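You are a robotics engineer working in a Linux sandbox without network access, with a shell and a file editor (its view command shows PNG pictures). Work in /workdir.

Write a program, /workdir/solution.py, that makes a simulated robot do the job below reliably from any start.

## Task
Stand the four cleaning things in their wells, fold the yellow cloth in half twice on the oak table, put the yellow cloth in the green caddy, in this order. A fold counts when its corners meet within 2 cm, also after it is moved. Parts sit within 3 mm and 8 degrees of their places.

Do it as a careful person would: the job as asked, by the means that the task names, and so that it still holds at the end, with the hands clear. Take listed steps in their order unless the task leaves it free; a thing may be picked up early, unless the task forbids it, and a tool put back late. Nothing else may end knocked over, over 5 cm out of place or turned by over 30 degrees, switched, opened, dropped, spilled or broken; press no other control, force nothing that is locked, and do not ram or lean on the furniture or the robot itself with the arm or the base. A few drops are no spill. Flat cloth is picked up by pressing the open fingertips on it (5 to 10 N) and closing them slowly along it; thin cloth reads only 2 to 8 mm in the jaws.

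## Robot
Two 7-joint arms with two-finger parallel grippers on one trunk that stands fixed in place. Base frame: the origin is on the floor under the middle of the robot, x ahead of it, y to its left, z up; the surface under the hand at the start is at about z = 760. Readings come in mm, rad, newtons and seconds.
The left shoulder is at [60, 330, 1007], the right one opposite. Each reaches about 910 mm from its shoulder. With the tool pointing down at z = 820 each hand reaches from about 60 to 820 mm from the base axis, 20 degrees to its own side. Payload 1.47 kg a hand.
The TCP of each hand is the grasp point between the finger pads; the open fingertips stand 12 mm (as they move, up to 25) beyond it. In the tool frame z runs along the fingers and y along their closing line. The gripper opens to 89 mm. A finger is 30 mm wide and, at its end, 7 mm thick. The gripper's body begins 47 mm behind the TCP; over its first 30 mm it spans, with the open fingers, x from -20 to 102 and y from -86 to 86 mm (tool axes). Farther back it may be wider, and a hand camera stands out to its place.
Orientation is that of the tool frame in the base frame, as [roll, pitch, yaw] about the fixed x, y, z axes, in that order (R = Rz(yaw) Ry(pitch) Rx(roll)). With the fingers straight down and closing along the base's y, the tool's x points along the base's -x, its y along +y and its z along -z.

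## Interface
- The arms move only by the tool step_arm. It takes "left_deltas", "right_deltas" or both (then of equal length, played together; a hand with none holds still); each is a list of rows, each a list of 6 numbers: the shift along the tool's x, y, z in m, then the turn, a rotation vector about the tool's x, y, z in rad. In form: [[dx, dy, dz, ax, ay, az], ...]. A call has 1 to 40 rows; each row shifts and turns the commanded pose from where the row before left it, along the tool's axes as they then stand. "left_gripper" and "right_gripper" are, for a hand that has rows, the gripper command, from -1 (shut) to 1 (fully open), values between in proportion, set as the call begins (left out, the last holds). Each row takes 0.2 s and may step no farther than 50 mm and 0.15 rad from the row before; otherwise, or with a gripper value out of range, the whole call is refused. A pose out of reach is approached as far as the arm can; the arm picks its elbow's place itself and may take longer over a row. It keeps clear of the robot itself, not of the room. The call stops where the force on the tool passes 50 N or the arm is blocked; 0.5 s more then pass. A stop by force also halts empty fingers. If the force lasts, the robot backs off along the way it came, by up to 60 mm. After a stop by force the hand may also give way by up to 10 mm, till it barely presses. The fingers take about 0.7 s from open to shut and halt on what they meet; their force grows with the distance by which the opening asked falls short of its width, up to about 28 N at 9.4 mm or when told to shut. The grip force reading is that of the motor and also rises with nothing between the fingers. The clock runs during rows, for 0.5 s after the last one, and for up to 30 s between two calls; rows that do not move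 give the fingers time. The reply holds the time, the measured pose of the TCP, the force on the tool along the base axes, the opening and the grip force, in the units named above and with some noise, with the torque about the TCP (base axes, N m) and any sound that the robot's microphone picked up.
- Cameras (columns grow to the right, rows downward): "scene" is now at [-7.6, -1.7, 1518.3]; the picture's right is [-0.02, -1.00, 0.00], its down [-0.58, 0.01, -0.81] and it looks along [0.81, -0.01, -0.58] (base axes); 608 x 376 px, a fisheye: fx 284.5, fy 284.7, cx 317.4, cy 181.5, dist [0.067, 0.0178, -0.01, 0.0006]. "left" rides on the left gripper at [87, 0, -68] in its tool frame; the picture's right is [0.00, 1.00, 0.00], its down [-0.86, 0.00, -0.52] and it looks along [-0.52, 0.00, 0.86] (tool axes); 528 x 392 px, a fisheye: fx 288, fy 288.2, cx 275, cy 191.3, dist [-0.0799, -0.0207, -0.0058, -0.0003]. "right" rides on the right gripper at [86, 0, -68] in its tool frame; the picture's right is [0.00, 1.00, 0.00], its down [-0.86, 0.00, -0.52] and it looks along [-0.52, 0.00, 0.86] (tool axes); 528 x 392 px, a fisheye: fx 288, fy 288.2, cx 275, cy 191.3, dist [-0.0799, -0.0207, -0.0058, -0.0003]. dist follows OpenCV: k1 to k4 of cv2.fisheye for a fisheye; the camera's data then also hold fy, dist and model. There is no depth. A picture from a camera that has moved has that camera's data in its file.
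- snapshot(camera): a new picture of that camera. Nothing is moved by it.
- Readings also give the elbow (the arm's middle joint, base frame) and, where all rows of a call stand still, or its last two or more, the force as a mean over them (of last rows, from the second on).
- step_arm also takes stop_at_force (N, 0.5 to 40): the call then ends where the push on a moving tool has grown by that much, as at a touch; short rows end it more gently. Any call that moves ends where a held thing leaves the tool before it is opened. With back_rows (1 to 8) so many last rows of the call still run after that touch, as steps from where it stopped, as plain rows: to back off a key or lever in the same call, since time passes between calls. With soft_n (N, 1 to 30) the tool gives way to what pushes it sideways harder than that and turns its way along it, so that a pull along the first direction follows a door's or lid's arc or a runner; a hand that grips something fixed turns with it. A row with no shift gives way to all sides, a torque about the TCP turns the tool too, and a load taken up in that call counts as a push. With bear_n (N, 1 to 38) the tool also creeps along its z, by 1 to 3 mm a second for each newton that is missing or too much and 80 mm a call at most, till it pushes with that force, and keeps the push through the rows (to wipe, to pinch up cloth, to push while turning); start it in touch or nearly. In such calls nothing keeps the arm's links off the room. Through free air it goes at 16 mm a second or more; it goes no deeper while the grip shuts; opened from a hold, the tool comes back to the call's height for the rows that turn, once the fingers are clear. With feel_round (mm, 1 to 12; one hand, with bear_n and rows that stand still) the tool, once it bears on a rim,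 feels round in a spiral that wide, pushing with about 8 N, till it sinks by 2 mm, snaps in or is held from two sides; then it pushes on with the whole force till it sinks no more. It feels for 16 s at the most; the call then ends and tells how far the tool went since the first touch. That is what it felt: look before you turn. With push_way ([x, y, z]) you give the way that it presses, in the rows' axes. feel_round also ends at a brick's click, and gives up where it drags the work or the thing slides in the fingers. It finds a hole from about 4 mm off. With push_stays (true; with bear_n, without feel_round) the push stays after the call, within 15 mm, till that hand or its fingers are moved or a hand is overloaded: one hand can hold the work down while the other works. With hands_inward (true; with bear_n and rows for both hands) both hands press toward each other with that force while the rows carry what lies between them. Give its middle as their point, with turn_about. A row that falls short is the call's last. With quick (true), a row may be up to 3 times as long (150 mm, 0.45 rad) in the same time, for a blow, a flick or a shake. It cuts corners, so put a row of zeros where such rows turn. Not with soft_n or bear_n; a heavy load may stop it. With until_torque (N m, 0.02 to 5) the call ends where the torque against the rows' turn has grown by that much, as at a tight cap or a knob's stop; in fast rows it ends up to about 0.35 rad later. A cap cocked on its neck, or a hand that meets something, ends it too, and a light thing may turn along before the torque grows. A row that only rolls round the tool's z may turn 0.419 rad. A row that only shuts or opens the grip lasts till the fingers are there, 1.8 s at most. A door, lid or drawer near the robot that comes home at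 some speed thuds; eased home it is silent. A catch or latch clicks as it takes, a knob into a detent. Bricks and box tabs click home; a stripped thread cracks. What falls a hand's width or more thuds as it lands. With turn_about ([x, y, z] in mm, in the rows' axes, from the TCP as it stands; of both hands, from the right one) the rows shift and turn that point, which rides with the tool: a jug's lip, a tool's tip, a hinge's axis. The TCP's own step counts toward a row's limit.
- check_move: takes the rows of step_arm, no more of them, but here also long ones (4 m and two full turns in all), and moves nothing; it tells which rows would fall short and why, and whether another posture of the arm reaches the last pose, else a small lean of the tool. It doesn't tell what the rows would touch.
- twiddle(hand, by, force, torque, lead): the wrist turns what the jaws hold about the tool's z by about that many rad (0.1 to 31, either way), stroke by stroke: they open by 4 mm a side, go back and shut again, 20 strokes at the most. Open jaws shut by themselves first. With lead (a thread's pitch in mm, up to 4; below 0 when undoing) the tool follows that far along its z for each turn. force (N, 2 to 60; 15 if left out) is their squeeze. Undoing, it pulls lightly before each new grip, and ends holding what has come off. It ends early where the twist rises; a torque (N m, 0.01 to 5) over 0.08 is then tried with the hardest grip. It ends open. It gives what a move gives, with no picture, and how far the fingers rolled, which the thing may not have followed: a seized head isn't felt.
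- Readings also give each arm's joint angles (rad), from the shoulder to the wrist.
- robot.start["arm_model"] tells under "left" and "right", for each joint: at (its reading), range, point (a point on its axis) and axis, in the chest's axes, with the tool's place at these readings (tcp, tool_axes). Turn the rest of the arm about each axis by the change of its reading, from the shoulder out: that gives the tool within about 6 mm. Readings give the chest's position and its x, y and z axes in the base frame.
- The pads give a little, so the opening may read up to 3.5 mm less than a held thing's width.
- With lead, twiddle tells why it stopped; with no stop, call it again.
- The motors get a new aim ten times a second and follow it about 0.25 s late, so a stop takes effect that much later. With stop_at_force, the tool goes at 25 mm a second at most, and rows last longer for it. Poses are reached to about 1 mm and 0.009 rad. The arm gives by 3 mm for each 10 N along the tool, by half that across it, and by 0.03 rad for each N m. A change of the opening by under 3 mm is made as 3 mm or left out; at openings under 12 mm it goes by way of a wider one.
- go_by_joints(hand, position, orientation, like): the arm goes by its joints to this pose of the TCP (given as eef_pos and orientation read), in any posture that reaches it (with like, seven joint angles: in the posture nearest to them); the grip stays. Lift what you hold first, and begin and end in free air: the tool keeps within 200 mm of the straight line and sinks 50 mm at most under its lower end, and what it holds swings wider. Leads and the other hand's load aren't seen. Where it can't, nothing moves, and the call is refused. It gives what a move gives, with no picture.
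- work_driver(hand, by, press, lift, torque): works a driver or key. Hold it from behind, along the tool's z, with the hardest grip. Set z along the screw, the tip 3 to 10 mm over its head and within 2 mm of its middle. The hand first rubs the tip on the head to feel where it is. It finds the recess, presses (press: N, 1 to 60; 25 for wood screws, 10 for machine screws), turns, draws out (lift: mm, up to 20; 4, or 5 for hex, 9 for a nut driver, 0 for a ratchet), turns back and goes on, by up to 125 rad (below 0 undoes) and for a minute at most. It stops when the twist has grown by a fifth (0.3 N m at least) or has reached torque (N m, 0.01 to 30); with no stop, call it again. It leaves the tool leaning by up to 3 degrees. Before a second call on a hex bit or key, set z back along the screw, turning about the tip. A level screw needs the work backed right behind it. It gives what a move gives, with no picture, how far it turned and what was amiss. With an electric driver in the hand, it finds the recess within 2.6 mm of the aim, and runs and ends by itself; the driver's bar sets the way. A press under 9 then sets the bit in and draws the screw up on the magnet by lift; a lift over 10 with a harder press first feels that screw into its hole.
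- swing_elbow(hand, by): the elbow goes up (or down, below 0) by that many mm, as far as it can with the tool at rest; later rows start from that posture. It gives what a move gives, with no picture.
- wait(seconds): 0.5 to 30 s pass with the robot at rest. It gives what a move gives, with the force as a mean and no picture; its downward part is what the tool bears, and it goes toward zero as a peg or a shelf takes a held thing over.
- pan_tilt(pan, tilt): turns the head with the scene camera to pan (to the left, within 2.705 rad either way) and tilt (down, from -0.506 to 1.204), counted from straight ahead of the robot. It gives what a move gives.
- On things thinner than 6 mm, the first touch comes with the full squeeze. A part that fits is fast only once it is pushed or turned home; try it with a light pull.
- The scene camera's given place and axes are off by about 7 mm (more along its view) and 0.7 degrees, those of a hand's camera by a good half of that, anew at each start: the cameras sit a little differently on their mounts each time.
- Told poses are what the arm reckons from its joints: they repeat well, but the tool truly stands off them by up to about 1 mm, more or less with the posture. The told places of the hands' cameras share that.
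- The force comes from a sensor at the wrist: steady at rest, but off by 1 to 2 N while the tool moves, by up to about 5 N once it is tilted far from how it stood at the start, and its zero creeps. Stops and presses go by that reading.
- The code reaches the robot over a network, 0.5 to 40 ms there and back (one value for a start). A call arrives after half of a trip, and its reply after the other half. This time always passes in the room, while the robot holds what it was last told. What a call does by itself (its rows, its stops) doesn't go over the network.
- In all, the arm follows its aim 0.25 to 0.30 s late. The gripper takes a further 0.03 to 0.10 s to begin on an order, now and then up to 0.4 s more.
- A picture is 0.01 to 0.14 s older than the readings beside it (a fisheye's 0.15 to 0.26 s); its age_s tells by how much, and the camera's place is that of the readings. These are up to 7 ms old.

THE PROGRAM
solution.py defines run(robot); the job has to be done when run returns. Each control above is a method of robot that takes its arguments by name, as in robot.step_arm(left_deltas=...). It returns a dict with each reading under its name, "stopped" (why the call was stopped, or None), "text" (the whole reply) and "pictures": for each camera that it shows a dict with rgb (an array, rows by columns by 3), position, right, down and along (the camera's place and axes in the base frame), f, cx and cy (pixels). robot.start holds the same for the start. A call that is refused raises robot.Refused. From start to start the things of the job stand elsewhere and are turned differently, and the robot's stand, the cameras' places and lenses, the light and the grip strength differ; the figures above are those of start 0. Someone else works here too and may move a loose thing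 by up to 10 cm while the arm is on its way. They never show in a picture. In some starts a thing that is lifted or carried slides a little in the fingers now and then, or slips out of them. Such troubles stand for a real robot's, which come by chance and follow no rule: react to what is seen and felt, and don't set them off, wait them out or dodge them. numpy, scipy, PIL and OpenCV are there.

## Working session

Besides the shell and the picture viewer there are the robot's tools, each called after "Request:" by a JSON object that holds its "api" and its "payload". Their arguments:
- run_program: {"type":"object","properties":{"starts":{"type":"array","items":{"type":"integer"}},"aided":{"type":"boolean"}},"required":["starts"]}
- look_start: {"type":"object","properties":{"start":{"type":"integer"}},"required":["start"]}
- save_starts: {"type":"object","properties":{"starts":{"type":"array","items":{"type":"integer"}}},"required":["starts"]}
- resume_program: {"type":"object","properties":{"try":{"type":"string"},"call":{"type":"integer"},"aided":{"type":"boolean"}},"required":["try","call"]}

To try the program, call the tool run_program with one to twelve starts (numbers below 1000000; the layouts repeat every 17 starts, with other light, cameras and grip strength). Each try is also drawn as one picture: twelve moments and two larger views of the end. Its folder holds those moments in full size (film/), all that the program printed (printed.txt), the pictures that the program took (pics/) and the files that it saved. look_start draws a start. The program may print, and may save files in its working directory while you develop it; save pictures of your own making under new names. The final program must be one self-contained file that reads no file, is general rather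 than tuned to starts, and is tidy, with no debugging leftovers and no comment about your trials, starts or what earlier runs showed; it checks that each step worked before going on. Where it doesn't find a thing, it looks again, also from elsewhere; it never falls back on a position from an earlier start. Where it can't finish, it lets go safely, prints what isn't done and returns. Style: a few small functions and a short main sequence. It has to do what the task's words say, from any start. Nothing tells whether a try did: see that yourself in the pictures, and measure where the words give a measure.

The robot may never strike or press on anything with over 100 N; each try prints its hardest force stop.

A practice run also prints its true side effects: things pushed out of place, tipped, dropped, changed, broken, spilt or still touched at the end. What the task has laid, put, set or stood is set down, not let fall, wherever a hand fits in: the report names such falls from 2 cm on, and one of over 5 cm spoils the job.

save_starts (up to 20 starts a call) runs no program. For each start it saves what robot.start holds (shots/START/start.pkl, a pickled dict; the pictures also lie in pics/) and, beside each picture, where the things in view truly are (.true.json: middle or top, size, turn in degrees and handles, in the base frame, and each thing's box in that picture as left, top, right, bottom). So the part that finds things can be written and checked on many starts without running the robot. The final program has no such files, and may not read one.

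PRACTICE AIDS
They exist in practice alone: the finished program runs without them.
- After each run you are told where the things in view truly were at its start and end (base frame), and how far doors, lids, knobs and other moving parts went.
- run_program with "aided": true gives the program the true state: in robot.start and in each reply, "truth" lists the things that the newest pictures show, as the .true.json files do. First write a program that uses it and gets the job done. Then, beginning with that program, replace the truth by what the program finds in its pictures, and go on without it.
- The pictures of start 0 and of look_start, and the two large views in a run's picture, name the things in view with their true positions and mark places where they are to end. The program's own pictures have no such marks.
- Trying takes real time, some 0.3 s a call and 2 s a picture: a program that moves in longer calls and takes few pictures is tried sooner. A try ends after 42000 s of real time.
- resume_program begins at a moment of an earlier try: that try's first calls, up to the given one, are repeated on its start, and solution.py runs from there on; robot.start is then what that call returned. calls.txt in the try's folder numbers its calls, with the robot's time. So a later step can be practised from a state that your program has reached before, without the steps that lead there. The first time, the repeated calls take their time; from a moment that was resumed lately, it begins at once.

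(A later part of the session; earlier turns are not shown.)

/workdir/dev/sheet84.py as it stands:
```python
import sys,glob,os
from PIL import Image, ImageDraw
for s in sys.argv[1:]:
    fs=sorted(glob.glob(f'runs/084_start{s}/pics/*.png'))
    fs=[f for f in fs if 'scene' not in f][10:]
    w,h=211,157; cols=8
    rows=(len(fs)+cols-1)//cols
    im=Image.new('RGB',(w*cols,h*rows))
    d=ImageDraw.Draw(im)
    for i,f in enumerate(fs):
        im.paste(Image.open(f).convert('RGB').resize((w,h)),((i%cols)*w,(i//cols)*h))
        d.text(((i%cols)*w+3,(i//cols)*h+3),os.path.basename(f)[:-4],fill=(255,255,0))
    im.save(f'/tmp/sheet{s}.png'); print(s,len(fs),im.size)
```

View /tmp/sheet179.png

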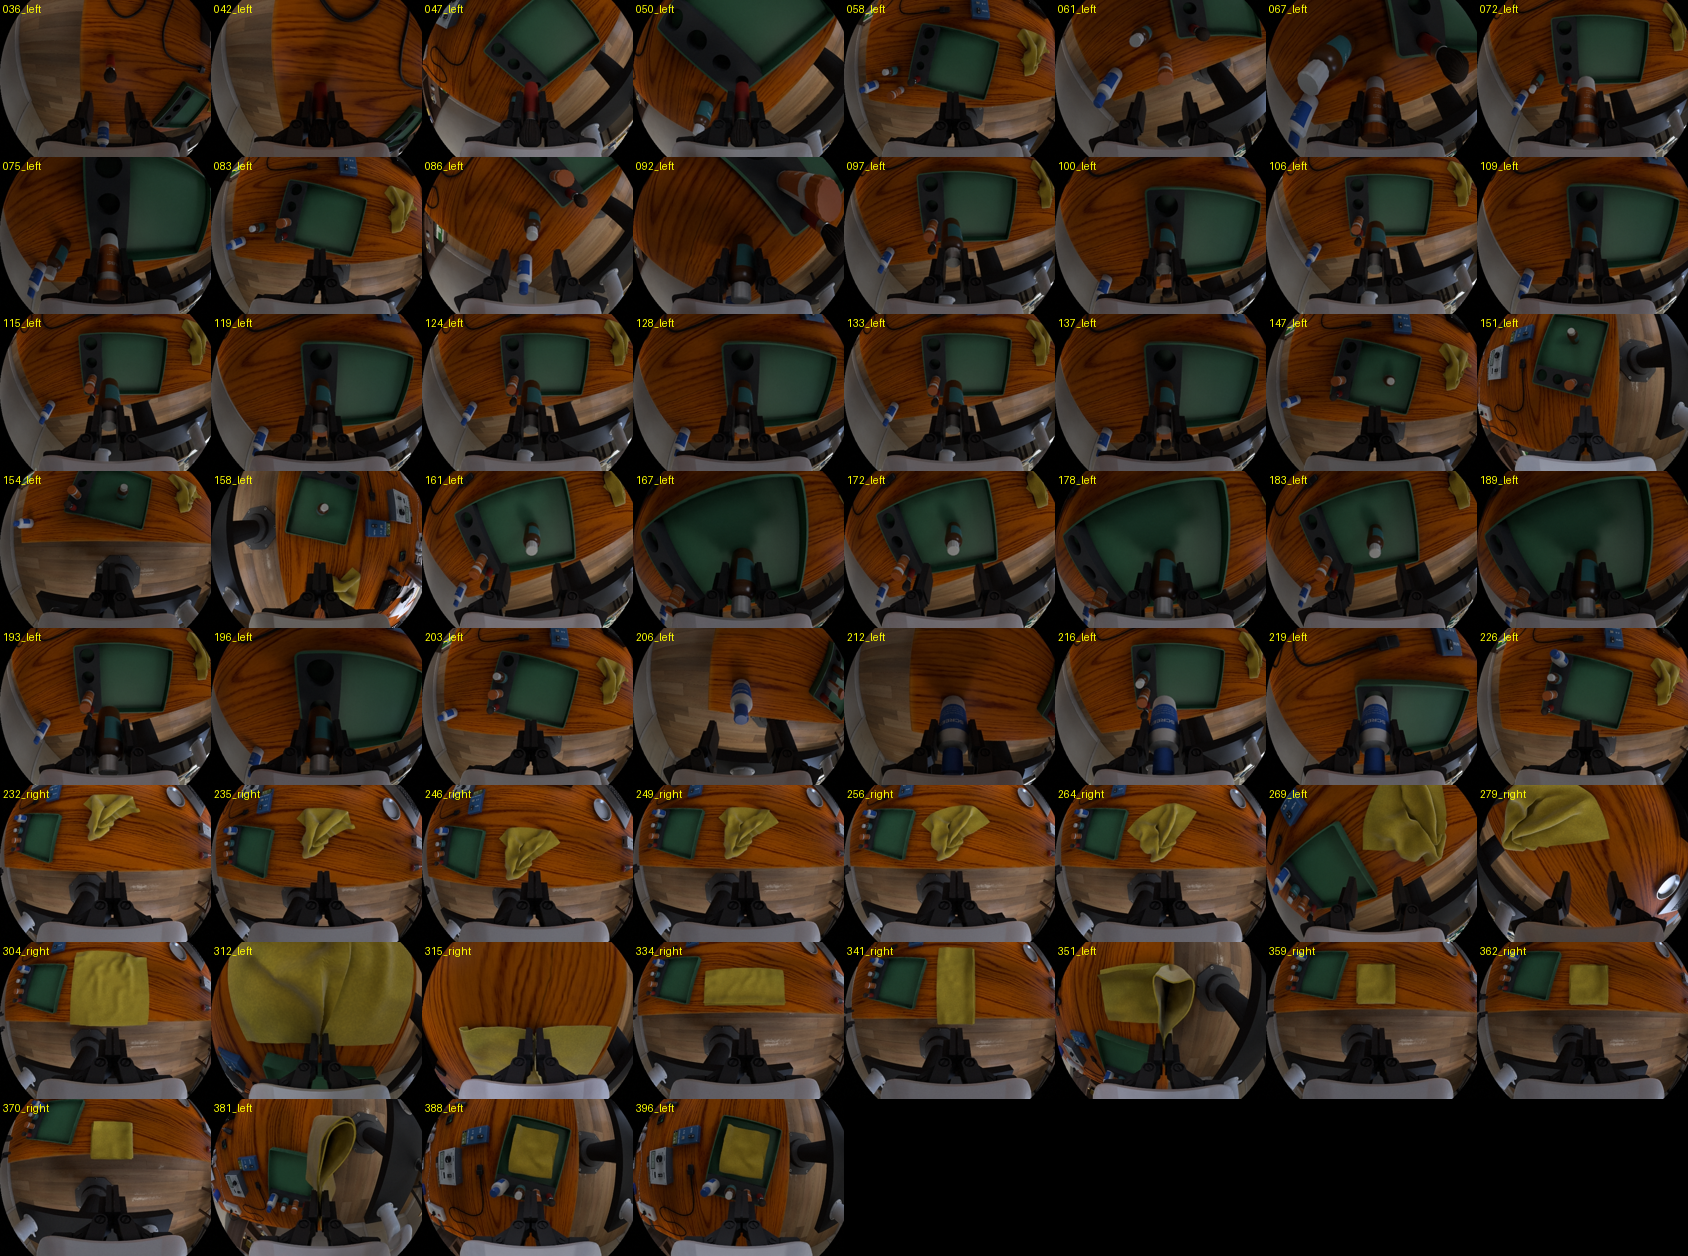

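View /tmp/sheet185.png

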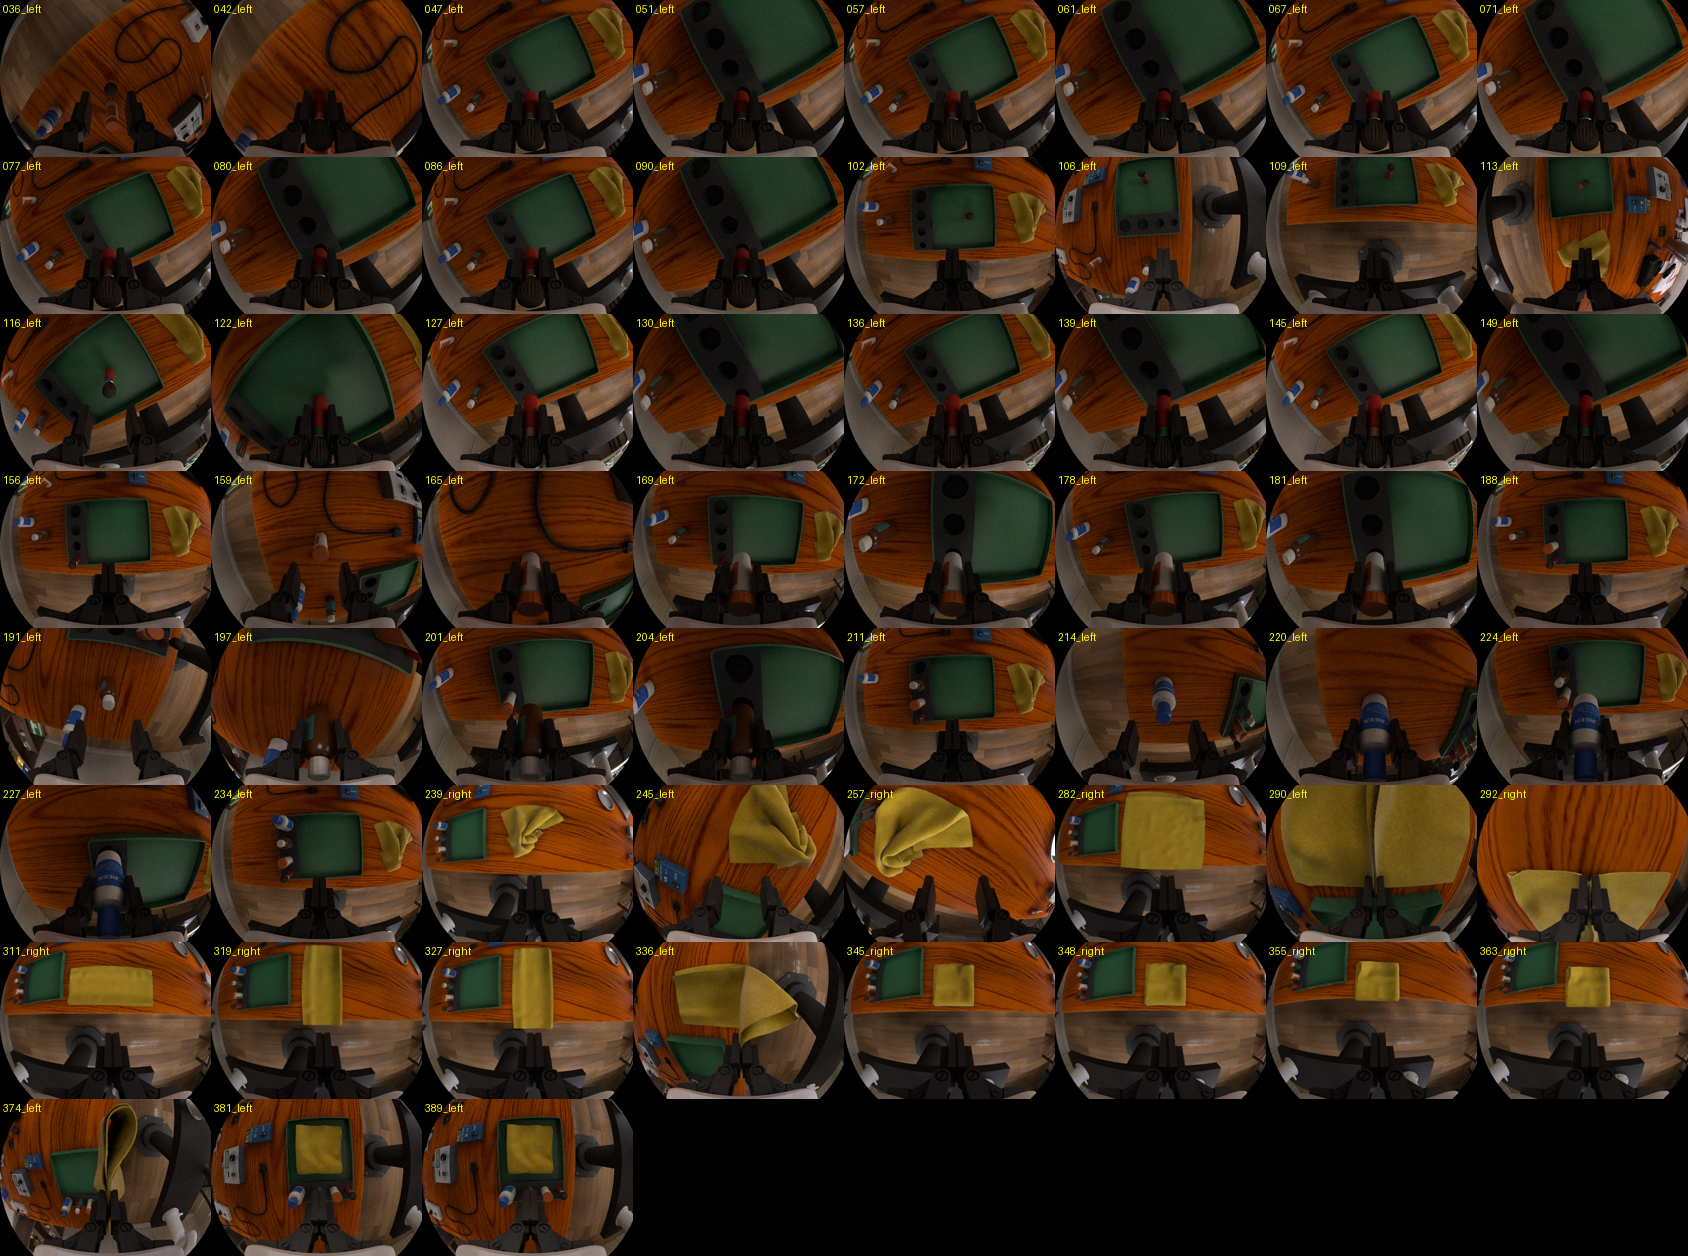

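View /tmp/sheet186.png

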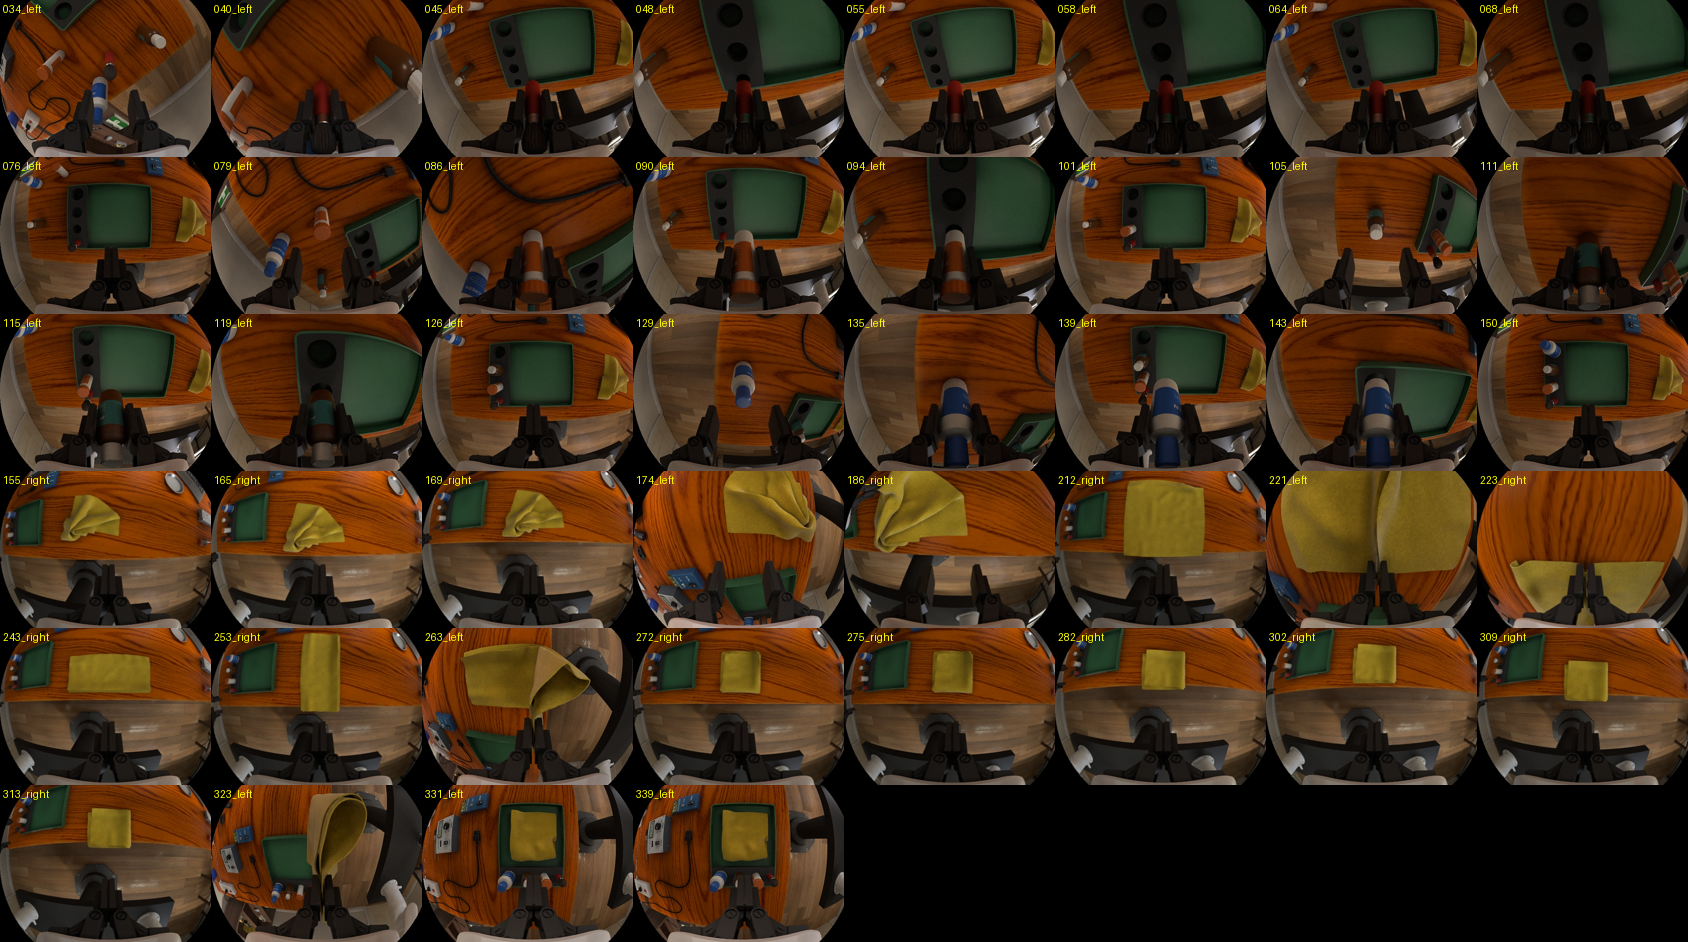

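View /tmp/sheet178.png

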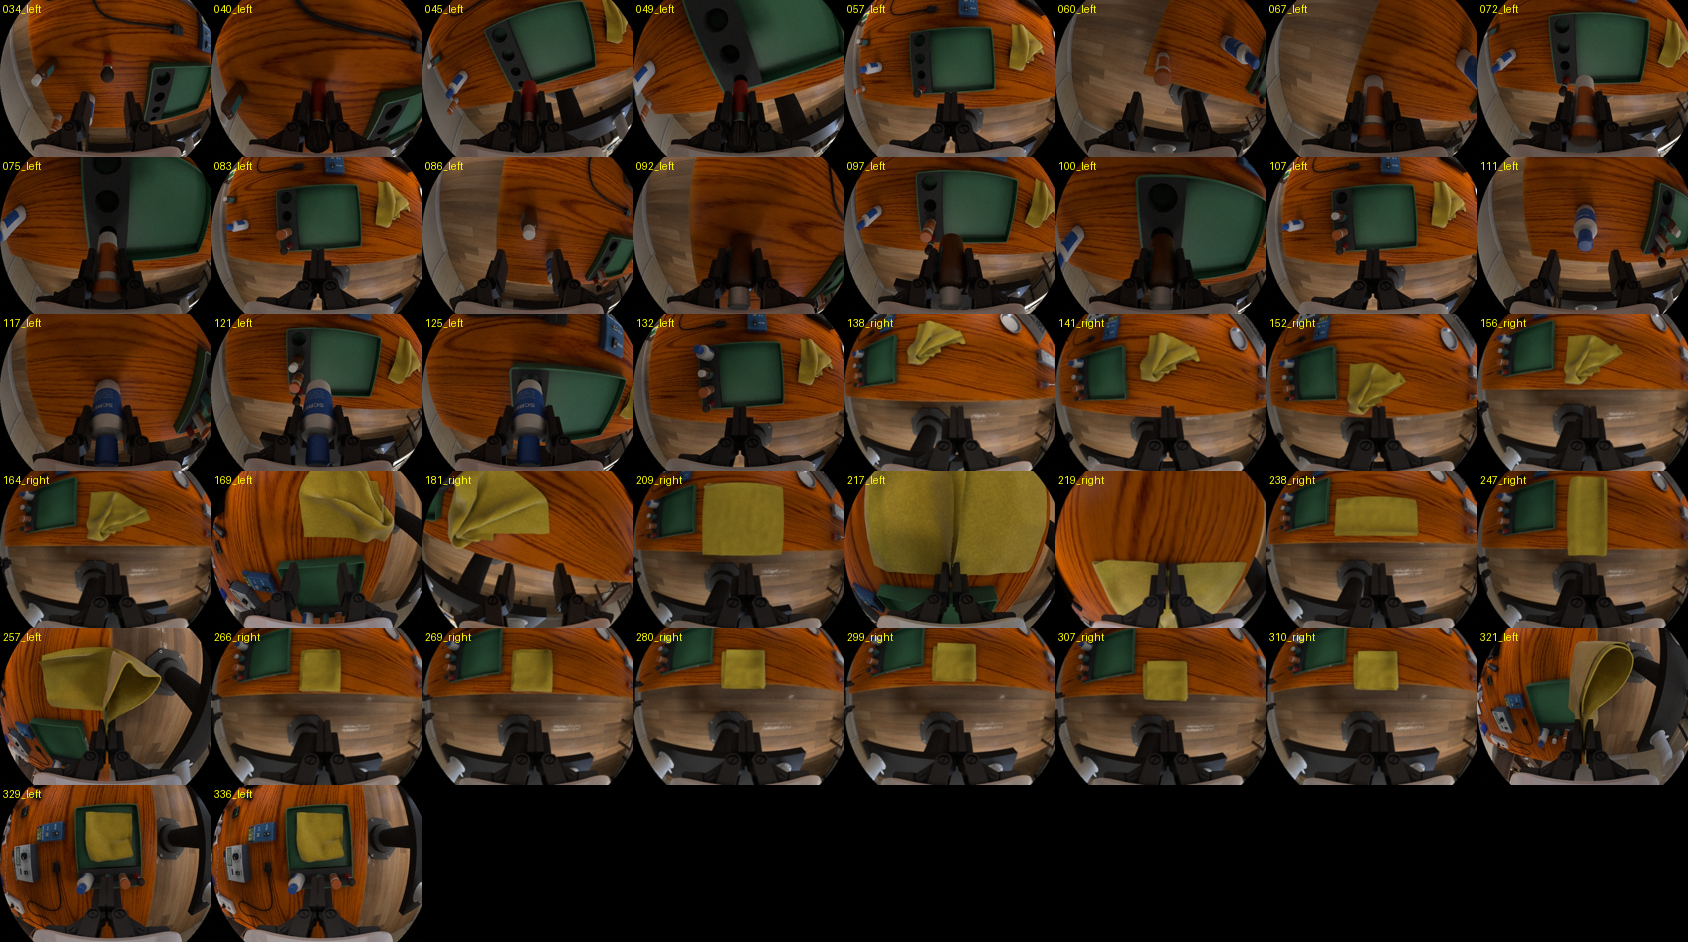

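```bash
cd /workdir
sed -n 778,1335p solution.py
```

```text
def outline_in(view, centre, half=280, z=TABLE + 2):
    """The outline of the cloth within a square, counterclockwise, or None."""
    xy = grid(centre, half)
    mask = cv2.morphologyEx(np.uint8(view.map('yellow', xy, z) > .5), cv2.MORPH_OPEN, np.ones((5, 5)))
    contours = cv2.findContours(mask, cv2.RETR_EXTERNAL, cv2.CHAIN_APPROX_NONE)[0]
    contours = [c for c in contours if cv2.contourArea(c) > 10 * half]
    if not contours:
        return None
    columns, rows = max(contours, key=cv2.contourArea)[:, 0].T
    return xy[rows, columns]


def middle_of(outline):
    moments = cv2.moments(np.float32(outline))
    return np.array([moments['m10'], moments['m01']]) / moments['m00']


def outermost(outline, direction):
    return outline[(outline @ heading(direction)).argmax()]


def box_of(outline):
    """The rectangle around an outline; its yaw is that of the side nearest to x."""
    middle, _, degrees = cv2.minAreaRect(np.float32(outline))
    yaw = wrap(np.radians(degrees), -pi / 4, pi / 2)
    return Box(np.array(middle), yaw, np.ptp(turned(outline, -yaw), axis=0))


def outline_from(outline, corner, way, length):
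    """The piece of an outline that leaves a corner this way round."""
    run = outline[(norm(outline - corner, axis=1).argmin() + way * np.arange(90)) % len(outline)]
    return run[norm(run - corner, axis=1) < length]


def side_from(outline, corner, way):
    """A corner set onto the side that leaves it this way round, and that side's direction."""
    run = outline_from(outline, corner, way, 66)[8:]
    along = np.linalg.svd(run - run.mean(0))[2][0]
    along *= np.sign(along @ (run.mean(0) - corner))
    return run.mean(0) + along * (along @ (corner - run.mean(0))), along


def left_corner(outline, way):
    """The near (way -1) or far (way 1) corner of the folded cloth's left side, set onto that side."""
    corner = outermost(outline, (2 - way) * pi / 4)
    return np.array([corner[0], np.median(outline_from(outline, corner, way, 45)[:, 1])])


def near_corners(view, outline):
    """The flat cloth's near corners by hand, each set onto its hem, and the direction away from that hem."""
    corners = {hand: outermost(outline, WAY[hand] * .75 * pi) for hand in BOTH}
    leftward = unit(corners[LEFT] - corners[RIGHT])
    onward, steps = turned(leftward, -pi / 2), np.arange(-7, 7, .25)
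    yellowness = cv2.GaussianBlur(view.rgb @ [-.5, 1, -.6], (0, 0), 1)
    for hand in BOTH:
        hem = corners[hand] - np.outer(np.arange(5, 22), WAY[hand] * leftward)
        across = view.sample(yellowness, at_height(hem + steps[:, None, None] * onward, TABLE + 2)).mean(1)
        corners[hand] = corners[hand] + steps[np.gradient(across).argmax()] * onward
    return corners, turned(unit(corners[LEFT] - corners[RIGHT]), -pi / 2)


def bend_of(outline, corner, way, length):
    """How far the piece of outline that leaves a corner strays from straight, and its direction before it bends."""
    run = outline_from(outline, corner, way, length) - corner
    aside = abs(run @ turned(unit(run[-1]), pi / 2))
    return aside.max(), unit(run[max(aside.argmax(), 14)])


def is_pleated(view, outline, corner, way):
    """Tells by the bends of the hem and the side, and by the shadows, whether a pleat lies next to a corner."""
    start, along = side_from(outline, corner, way)
    xy = start + turned(np.mgrid[10:60, 5:25].T * [1, way], angle(along))
    shade = cv2.GaussianBlur(np.log(view.sample(view.rgb[..., :2].sum(2) + 4, at_height(xy, TABLE + 2))), (0, 0), 2)
    return np.ptp(shade) > .46 or max(bend_of(outline, corner, -way, 44)[0], bend_of(outline, corner, way, 54)[0]) > 6.5


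def has_flap(view, outline):
    """Tells by the shadows within the folded cloth's outline whether a part of it lies turned over."""
    xy = grid(middle_of(outline), 80)
    shade = np.log(cv2.GaussianBlur(view.sample(view.rgb.sum(2), at_height(xy, TABLE + 8)), (0, 0), 1.5) + 1)
    within = cv2.erode(np.uint8(view.map('yellow', xy, TABLE + 2) > .5), np.ones((41, 41)), borderValue=0)
    return np.sum(np.hypot(*np.gradient(shade)) * within > .042) > 300


def heap_corners(outline):
    """The corners at the two ends of the heap's open hem, by the hand that is to take them."""
    middle = middle_of(outline)
    right = outermost(outline, angle(outermost(outline, -2.1) - middle) - .4)
    return {LEFT: outermost(outline, angle(right - middle) + 2.6), RIGHT: right}


def front_edge(views):
    """The x of the table's front edge."""
    xy = grid((450, -230), 220)
    wood = sum(view.map('wood', xy, TABLE) for view in views)
    seen = sum(view.sample(view.clear, at_height(xy, TABLE)) for view in views)
    return xy[(np.median(wood / (seen + .1), axis=1) > .5).argmax(), 0, 0] - .5


def bare_strips(views, edge):
    """The values of y at which the table holds nothing but the cloth, as far in as the cloth needs."""
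    xy = grid((edge + 150, -280), 440, 2)[152:290]
    bare = np.max([view.map('wood yellow orange', xy, TABLE) for view in views], 0)
    return xy[0, cv2.medianBlur(bare, 5).min(0) > .4, 1]


# ---------------------------------------------------------------- handling the cloth

LEG = 116.5  # the cloth that is left on either side of a pinch at its middle
INSET = 52  # from the corners of the folded cloth to a grip on its faces


def tips_at(hand, xy, height, yaw, lean=(0, 0), limit=620):
    """The pose with the shut fingertips at this height over the table."""
    return reaching(hand, at_height(xy, TABLE + height), yaw, lean, (0, 0, TIP), limit)


def tips_of(q):
    return q[:3] + TIP * tool_axes(q)[:, 2]


def setback(opening):
    """How far open fingertips stand behind shut ones."""
    return np.interp(opening, [35, 44, 67, 89], [0, .9, 4.9, 12])


def cloth_lane(bench):
    """The y of the middle of the bare lane, as near to both arms as can be, in which the cloth is worked."""
    rim = bench.caddy.point(*np.meshgrid([-126, 126], [-96, 96]))[..., 1].min()
    left = min(-60, rim - 22, *(bench.caddy.well(item)[1] - 100 for item in ITEMS))
    for y in np.arange(left - SIDE / 2, -450, -4):
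        if np.sum(abs(bench.bare - y) < SIDE / 2 + 16) >= SIDE / 2 + 15:
            return y
    raise Failed('there is no room to spread the cloth')


def overlook(bench):
    """Looks down on the cloth with the right hand and returns its outline."""
    for aside in ((0, 0), (0, 0), (0, 0), (0, -200), (150, 0), (-100, 100)):
        centre = np.add(bench.cloth, aside)
        bench.arms.move({RIGHT: viewpoint(RIGHT, centre - [62, 0], 1160, -pi)}, opening=0)
        bench.view = bench.arms.look(RIGHT)
        outline = outline_in(bench.view, centre)
        if outline is not None:
            bench.cloth = middle_of(outline)
            if norm((bench.cloth - centre) * [1, .3]) < 35:
                return outline
    raise Failed('the cloth is not to be seen')


def press_level(arms, hands, force):
    """Presses the open fingers down and tips each hand till both of its fingers bear alike."""
    def twist(hand):
        return tool_axes(arms.pose(hand))[:, 0] @ arms.read(hand, 'torque')
    free = {hand: twist(hand) for hand in hands}
    arms.stay(hands, 5, bear_n=force)
    for _ in range(3):
        uneven = {hand: twist(hand) - free[hand] for hand in hands}
        if all(abs(uneven[hand]) < .07 and arms.read(hand, 'contact_force')[2] > force / 2 for hand in hands):
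            break
        arms.step({hand: [[0, 0, 0, .07 * uneven[hand], 0, 0], [0] * 6, [0] * 6] for hand in hands}, bear_n=force)


def slide(arms, start, yaw, way, opening=76):
    """Presses the right hand's open fingers on the cloth and slides it along a way of places and turns."""
    down = tips_at(RIGHT, start, 7 - setback(opening), yaw, limit=640)
    arms.move({RIGHT: tips_at(RIGHT, start, 70, yaw)}, {RIGHT: down}, opening=opening)
    press_level(arms, [RIGHT], 6)
    q = arms.pose(RIGHT)
    arms.attempt(*({RIGHT: q + [*(xy - start), 0, turn, 0, 0]} for xy, turn in way), stride=20, bear_n=6)
    arms.lift([RIGHT], 70)


def pinch_place(hand, xy, yaw, opening, limit=640):
    """The pose with both open fingertips on the table, leaning about the closing line if the arm needs it."""
    outward = heading(yaw) * np.sign(heading(yaw) @ (xy - SHOULDER[hand][:2]))
    for lean in np.arange(0, .6, .02):
        q = tips_at(hand, xy + min(8, 80 * lean) * outward, 15 * np.sin(lean) - setback(opening), yaw, lean * outward, 999)
        if stretch_of(hand, raised(q, 12)) < limit:
            break
    return q


def pinch(arms, places, opening):
    """Pinches up a ridge of cloth at each hand's place and tells whether all hands hold one."""
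    hands = list(places)
    arms.move({hand: reaching(hand, q[:3] + [0, 0, 60], q[3], q[4:], limit=642) for hand, q in places.items()}, opening=opening)
    arms.move({hand: raised(q, 7) for hand, q in places.items()})
    press_level(arms, hands, 8)
    arms.stay(hands, 2, bear_n=8, opening=0)
    arms.attempt({hand: raised(arms.pose(hand), 12) for hand in hands})
    return all(1.5 < arms.read(hand, 'grip_width') < 7 for hand in hands)


def unpinch(arms, hands, opening, onward=0):
    """Opens the fingers while they press on the cloth, which draws its ridge flat."""
    count = int(np.ceil(opening / 18))
    arms.stay(hands, 4, bear_n=7)
    for k in range(count):
        rows = {hand: [[*tool_axes(arms.pose(hand))[0] * onward / count / 3000, 0, 0, 0]] * 3 for hand in hands}
        arms.step(rows, opening=opening * (k + 1) / count, bear_n=7)
    arms.lift(hands, 50, stride=25)


def draw_taut(arms, holding_at, span):
    """Parts the hands, which hold the cloth between them, till it pulls. Returns a span just short of that."""
    def tension():
        return (arms.read(RIGHT, 'contact_force') - arms.read(LEFT, 'contact_force'))[1] / 2
    slack = tension()
    for span in np.arange(span + 7, SIDE + 20, 7):
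        arms.move(holding_at(span))
        if tension() > slack + .6:
            return span - 5.5
    raise Failed('the cloth has slipped from a hand')


def fetch_heap(bench):
    """Slides the heap till the left hand can reach its corner. Returns its outline."""
    for _ in range(4):
        outline = overlook(bench)
        corners = heap_corners(outline)
        shift = np.minimum([bench.edge + 180, bench.lane + 110] - corners[LEFT], [0, 200])
        if norm(corners[LEFT] - [30, 0] - SHOULDER[LEFT][:2]) < 725 or norm(shift) < 45:
            break
        corner, along = side_from(outline, corners[LEFT], 1)
        start = corner + 70 * along + 52 * turned(along, pi / 2)
        slide(bench.arms, start, wrap(angle(along), -1.5 * pi), [(start + shift, 0)], 60)
    return outline


def bare_corners(bench, outline):
    """Draws the heap's corners out from under pleats that lie next to them. Returns its outline."""
    for hand in BOTH * 2:
        corner = heap_corners(outline)[hand]
        if is_pleated(bench.view, outline, corner, WAY[hand]):
            along = bend_of(outline, corner, -WAY[hand], 44)[1]
            out = np.maximum(corner - 40 * along, [bench.edge + 12, -np.inf])
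            slide(bench.arms, corner + 2 * along, angle(along) - pi, [(out, 0)], 0)
            outline = overlook(bench)
    return outline


def take_corner(arms, hand, outline):
    """Pinches the side of the cloth next to a corner and tells whether that worked."""
    way, straight = WAY[hand], ACROSS if hand == LEFT else -pi / 2

    def place(inward, opening):
        yaw = straight + wrap(angle(along) - pi)
        return pinch_place(hand, corner + inward * along + 5 * turned(along, way * pi / 2), yaw, opening)
    corner, along = side_from(outline, heap_corners(outline)[hand], way)
    for inward, opening in ((29, 42), (44, 50), (58, 50), (36, 56)):
        q = place(inward, opening)
        arms.move({hand: reaching(hand, q[:3] + [0, 0, 110], q[3], q[4:], limit=642)}, opening=opening)
        outline = outline_in(arms.look(hand), corner)
        if outline is None or norm(outline - corner, axis=1).min() > 30:
            return False
        near = outline[norm(outline - corner, axis=1) < 36]
        corner, along = side_from(outline, outermost(near, angle(along) - way * .75 * pi), way)
        if pinch(arms, {hand: place(inward, opening)}, opening):
            return True
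        unpinch(arms, [hand], opening + 6)
    return False


def take_corners(bench):
    """Takes the heap by the two corners of its open hem."""
    arms = bench.arms
    for _ in range(3):
        outline = bare_corners(bench, fetch_heap(bench))
        arms.park(RIGHT)
        if take_corner(arms, LEFT, outline):
            q = arms.pose(LEFT)
            arms.move({LEFT: tips_at(LEFT, tips_of(q)[:2], 25, q[3], -.5 * heading(q[3]))})
            if take_corner(arms, RIGHT, outline):
                return
            arms.move({LEFT: q})
            unpinch(arms, [LEFT], 48)
        arms.park(LEFT)
    raise Failed('its corners cannot be pinched')


def spread(bench):
    """Takes the heap up by two corners and draws it flat onto the table over the front edge."""
    arms = bench.arms

    def holding_at(x, span, height):
        lean = .15 * (height > 20)
        return {LEFT: tips_at(LEFT, (bench.edge + x, bench.lane + span / 2), height, ACROSS, (0, -lean)),
                RIGHT: tips_at(RIGHT, (bench.edge + x, bench.lane - span / 2), height, -pi / 2, (0, lean))}
    bench.lane = cloth_lane(bench)
    take_corners(bench)
    arms.lift(BOTH, 90, stride=30)
    arms.move(holding_at(60, 245, 285), stride=30)
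    span = draw_taut(arms, lambda span: holding_at(60, span, 285), 245)
    arms.move(*(holding_at(x, span, height) for x, height in ((-50, 285), (-50, 90), (60, 35), (230, 22))), stride=35)
    arms.move(holding_at(238, span, 7), stride=12)
    unpinch(arms, BOTH, 36, 11)
    bench.cloth = (bench.edge + 135, bench.lane)
    arms.park(LEFT)


def pinch_middles(bench, opening, thickness, slack):
    """Pinches both sides of the flat cloth and tells whether each pinch is at the middle of its side."""
    def leg(hand):
        tips = tips_of(arms.pose(hand))[:2]
        near = outline_in(arms.look(hand), tips - LEG * onward, 70)
        return 0 if near is None else (tips - outermost(near, WAY[hand] * .75 * pi)) @ onward
    arms, outline, places = bench.arms, overlook(bench), {}
    corners, onward = near_corners(bench.view, outline)
    if abs(norm(corners[LEFT] - corners[RIGHT]) - SIDE) > 30:
        raise Failed('the cloth does not lie flat')
    for hand in BOTH:
        outward, rest = turned(onward, WAY[hand] * pi / 2), SIDE / 2 + .7 - (outline - corners[hand]) @ onward
        middle = outermost((outline + np.outer(rest, onward))[abs(rest) < 1], angle(outward))
        places[hand] = pinch_place(hand, middle - 9 * outward, ACROSS + angle(onward), opening, 646)
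    held = pinch(arms, places, opening) and arms.read(LEFT, 'grip_width') > thickness
    return held and all(abs(leg(hand) - LEG) < slack for hand in BOTH)


def flatten(bench):
    """Undoes the pinches at the middles, only ever pulling at the near half, which a push would pleat."""
    arms = bench.arms
    reach = [x for x in range(41) if stretch_of(LEFT, arms.pose(LEFT) + [x, 0, 0, 0, 0, 0]) < 644]
    unpinch(arms, BOTH, 80, max(reach, default=0))
    arms.park(LEFT)
    outline = overlook(bench)
    corners, onward = near_corners(bench.view, outline)
    starts = {hand: corners[hand] + turned((30, -14 * WAY[hand]), angle(onward)) for hand in BOTH}
    for height in (60, 8):
        arms.move({hand: tips_at(hand, starts[hand], height, ACROSS, limit=640) for hand in BOTH}, opening=0)
    arms.stay(BOTH, 6, bear_n=6)
    arms.attempt({hand: arms.pose(hand) + [bench.edge - 16 - corners[hand][0], 0, 0, 0, 0, 0] for hand in BOTH}, stride=8, bear_n=6)
    arms.lift(BOTH, 60)
    arms.park(LEFT)


def fold_once(bench):
    """Lifts the flat cloth by the middles of its sides, so that it hangs double, and lays it down.

    A thick, double ridge in the left hand is tried for first: it leaves a stiff crease that carries the next fold.
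    The corners are dragged along the table before the rest comes down, so that none is tucked under.
    """
    arms = bench.arms

    def holding_at(x, span, height):
        return {hand: tips_at(hand, (bench.edge + x, bench.lane + side * span / 2), height, ACROSS)
                for hand, side in zip(BOTH, (1, -1))}
    for opening, thickness, slack in ((69, 3.05, 5.5), (71, 3.05, 5.5), (67, 3.05, 5.5), (73, 3.05, 7.5), (69, 1.5, 7.5)):
        if pinch_middles(bench, opening, thickness, slack):
            break
        flatten(bench)
    else:
        raise Failed('its middle cannot be pinched')
    arms.move(holding_at(170, 252, 160), stride=25)
    span = draw_taut(arms, lambda span: holding_at(170, span, 160), 252)
    for x, height in ((195, 128), (160, 107), (135, 104), (110, 101)):
        arms.move(holding_at(x, span, height), stride=12)
    arms.move(holding_at(80, span, 55), holding_at(45, span, 8), stride=20)
    arms.stay(BOTH, opening=25)
    arms.lift(BOTH, 70, stride=25)
    bench.cloth = (bench.edge + 100, bench.lane)
    arms.park(LEFT)


def check_fold(outline, size):
    """Makes sure that the cloth is of the size that its folds should have left, and returns its box."""
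    box = outline is not None and box_of(outline)
    if not box or abs(box.size - size).max() > 30:
        raise Failed('the corners do not meet')
    return box


def turn_to_edge(bench, overhang, size):
    """Gives the folded cloth a quarter turn and slides its near end over the table's edge."""
    box = check_fold(overlook(bench), size)
    length, turn = box.size[1] - 8, pi / 2 - box.yaw
    clear = np.array([bench.edge + length / 2 - 3, min(box.middle[1], bench.lane + SIDE / 2 - .56 * length - 5)])
    bench.cloth = np.array([bench.edge + length / 2 - overhang, bench.lane + 65])
    slide(bench.arms, box.middle, box.yaw - pi,
          [((box.middle + 2 * clear) / 3, .2 * turn), (clear, .45 * turn), (clear, turn), (bench.cloth, turn)])


def square_up(bench, overhang):
    """Slides the folded cloth till it overhangs the table squarely. Returns its near left corner."""
    for attempt in range(6):
        outline = overlook(bench)
        box, corner = box_of(outline), left_corner(outline, -1)
        excess = bench.edge - overhang - outline[abs(outline[:, 1] - corner[1] + 28) < 20, 0].min()
        if abs(excess) < 4 + attempt / 2 and abs(box.yaw) < .06 + .02 * attempt:
            return corner
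        slide(bench.arms, box.middle, box.yaw - pi / 2, [(box.middle + [excess + np.clip(excess, -4, 4), 0], -1.1 * box.yaw)])
    raise Failed('it cannot be brought to the edge')


def swing_of(bench):
    """How far the left hand has to point to the right to reach the cloth at the table's edge."""
    return np.clip((bench.lane + 225) / 400, -.35, 0)


def pitched(bench, x, y, height, pitch):
    """The left hand by its fingertips, pitched down from level, with its closing line in the x-z plane."""
    level = tool_axes(pose((0, 0, 0), ACROSS + swing_of(bench), pi / 2 * heading(swing_of(bench))))
    axes = Rotation.from_rotvec([0, pitch, 0]).as_matrix() @ level
    return {LEFT: pose_of([x, y, TABLE + height] - TIP * axes[:, 2], axes, ACROSS)}


def scoop(bench, overhang, thickness):
    """Grips the overhanging end of the folded cloth by its faces, with all of its layers.

    The overhang has to let a finger under without drooping. Returns the grip's x and y and its depth.
    """
    arms, x = bench.arms, bench.edge + 4.5 + 15 * swing_of(bench)
    for more in (0, 4, -3, 2):
        corner = square_up(bench, overhang + more)
        y = corner[1] - INSET
        way_in = [{LEFT: reaching(LEFT, (x - 25, y + 60, 960), ACROSS)}, pitched(bench, x - 50, y, 120, .45),
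                  pitched(bench, x - 50, y, -2.5, .35), pitched(bench, x, y, -2.5, .35)]
        arms.park(RIGHT)
        arms.move(way_in[0], opening=50)
        arms.move(*way_in[1:], stride=30)
        arms.move(pitched(bench, x, y, 21.5, .35), stride=12)
        arms.stay([LEFT], opening=0)
        if arms.read(LEFT, 'grip_width') > thickness:
            return x, y, x - corner[0] + 2
        arms.stay([LEFT], opening=50)
        arms.move(*way_in[::-1], stride=20)
        arms.park(LEFT)
        slide(arms, bench.cloth, -pi / 2, [(bench.cloth + [30, 0], 0)])
    raise Failed('its layers cannot be gripped')


def smooth_flap(bench):
    """Turns back a flap that lies on the folded cloth: one finger pins the cloth, the other one opens into the flap."""
    arms, way = bench.arms, heading(-1.08)
    for inward in ((92, 62), (100, 52)):
        outline = overlook(bench)
        if not has_flap(bench.view, outline):
            return
        start = outermost(outline, .25 * pi) - inward
        arms.move(*({RIGHT: tips_at(RIGHT, start, height, angle(way) - pi / 2)} for height in (60, 10)))
        arms.stay([RIGHT], 6, bear_n=3)
        for opening in range(11, 89, 11):
            shift = at_height(5.5 * way, setback(opening - 11) - setback(opening)) @ tool_axes(arms.pose(RIGHT))
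            arms.step({RIGHT: [[*shift / 1000, 0, 0, 0], [0] * 6]}, opening=opening, bear_n=3)
        arms.lift([RIGHT], 60, stride=25)


def fold_again(bench):
    """Carries the near end of the folded strip over onto its far end."""
    arms = bench.arms
    turn_to_edge(bench, 26, (SIDE / 2, SIDE))
    x, y, depth = scoop(bench, 25, 2.2)

    def stretch(back):
        return stretch_of(LEFT, pitched(bench, x + SIDE - back - 28 - 2 * depth, y, 20, 1.5)[LEFT])
    back = next((back for back in range(0, 70, 5) if stretch(back) < 625), 70)
    way = [(-back / 2, 35, .55), (-back - 15, 55, .7)] if back else []
    way += [(-back - 20 * (back > 0), 85, 1), (10 - back, 120, 1.3), (60 - back, 125, 1.5)]
    arms.move(*(pitched(bench, x + on, y, height, pitch) for on, height, pitch in way), stride=20)
    outline = outline_in(arms.look(LEFT), (x + 120, y))
    if outline is None or arms.read(LEFT, 'grip_width') < 1.2:
        raise Failed('it has slipped from the jaws')
    far = left_corner(outline, 1)
    x, y = far - [depth + 8.5, INSET + 6]
    arms.move(*(pitched(bench, x - short, y, height, 1.5) for short, height in ((55, 100), (15, 55), (0, 20))), stride=15)
    arms.stay([LEFT], opening=36)
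    arms.move(pitched(bench, x + 8, y, 65, 1.4), stride=12)
    bench.cloth = far - SIDE / 4
    arms.park(LEFT)
    smooth_flap(bench)


def lay_in_tray(bench):
    """Lays the hanging cloth into the tray, turned over, so that it cannot curl under. Returns the hand's yaw."""
    def laying(on, height, lean):
        way = heading(yaw - pi / 2)
        return {LEFT: tips_at(LEFT, tray + on * way + (SIDE / 4 - INSET) * heading(yaw), TRAY - TABLE + height, yaw, -lean * way, 640)}
    arms = bench.arms
    for _ in range(3):
        arms.move({LEFT: tips_at(LEFT, bench.caddy.middle - [120, 160], 285, ACROSS)}, stride=30)
        if not bench.follow_caddy(arms.look(LEFT), 0):
            break
    tray = bench.caddy.point(29)
    yaw = wrap(bench.caddy.yaw, azimuth(LEFT, tray) - pi - .4, pi)
    arms.move(laying(-66, 280, 0), stride=30)
    arms.move(laying(-66, 170, 0), laying(-66, 118, .2), laying(-35, 90, .4), laying(-5, 62, .5),
              laying(23, 36, .45), laying(43, 11, .35), stride=18)
    arms.stay([LEFT], opening=22)
    arms.move(laying(57, 26, .35), laying(69, 55, .35), laying(69, 170, .2), stride=15)
    return yaw


def check_tray(bench):
    """Makes sure that the cloth lies folded in the tray, and returns its outline."""
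    outline = outline_in(bench.look_at_caddy(), bench.caddy.point(29), 130, TRAY + 6)
    if norm(check_fold(outline, SIDE / 2).middle - bench.caddy.point(29)) > 35:
        raise Failed('it does not lie in the tray')
    return outline


def stroke_corners(arms, corner, yaw):
    """Strokes the corners of the cloth in the tray outward and pats them down."""
    over, *stroke = ({LEFT: tips_at(LEFT, corner + turned(inward, yaw), TRAY - TABLE + height, yaw, limit=640)}
                     for inward, height in (((-42, 34), 140), ((-42, 34), 20), ((-17, 11), 11)))
    arms.move(over, stride=30)
    arms.move(*stroke, stride=10)
    arms.stay([LEFT], 5, bear_n=3)
    arms.lift([LEFT], 140, stride=25)


def put_in_caddy(bench):
    """Takes the folded cloth by its open side, next to its corners, and lays it into the caddy."""
    turn_to_edge(bench, 23, SIDE / 2)
    x, y, _ = scoop(bench, 23, 3.8)
    bench.arms.move(*(pitched(bench, x + on, y, height, pitch)
                      for on, height, pitch in ((5, 60, .7), (35, 130, 1.2), (55, 200, 1.4))), stride=25)
    yaw = lay_in_tray(bench)
    stroke_corners(bench.arms, outermost(check_tray(bench), yaw - pi / 4), yaw)
    check_tray(bench)


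# ---------------------------------------------------------------- the job

STEPS = (('finding the things', Bench.look_over),
         ('standing the cleaning things in their wells', stand_items),
         ('spreading the cloth', spread),
         ('the first fold', fold_once),
         ('the second fold', fold_again),
         ('putting the cloth in the caddy', put_in_caddy))


def let_go(bench):
    """Sets down on the table whatever the hands still hold, and lifts them."""
    arms = bench.arms
    poses = {hand: arms.pose(hand) for hand in BOTH
             if arms.read(hand, 'grip_width') > 1.2 and arms.read(hand, 'gripper_force') > 12}
    if poses:
        inward = max(max(0, bench.edge + 40 - q[0]) * (q[2] > CRUISE) for q in poses.values())
        over = {hand: q + [inward, 0, 0, 0, 0, 0] for hand, q in poses.items()}
        arms.attempt(over)
        arms.attempt({hand: raised(q, TABLE + 8 - tips_of(q)[2]) for hand, q in over.items()}, stride=15, stop_at_force=4)
        arms.stay(poses, opening=55)
    for hand in BOTH:
        arms.attempt({hand: raised(arms.pose(hand), max(0, 980 - arms.pose(hand)[2]))})


def run(robot):
    bench = Bench(Arms(robot))
    for k, (_, step) in enumerate(STEPS):
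        try:
            step(bench)
        except (Failed, robot.Refused) as trouble:
            print(f'Not done: {", ".join(name for name, _ in STEPS[k:])} ({trouble}).')
            let_go(bench)
            return
    print('Done.')
```

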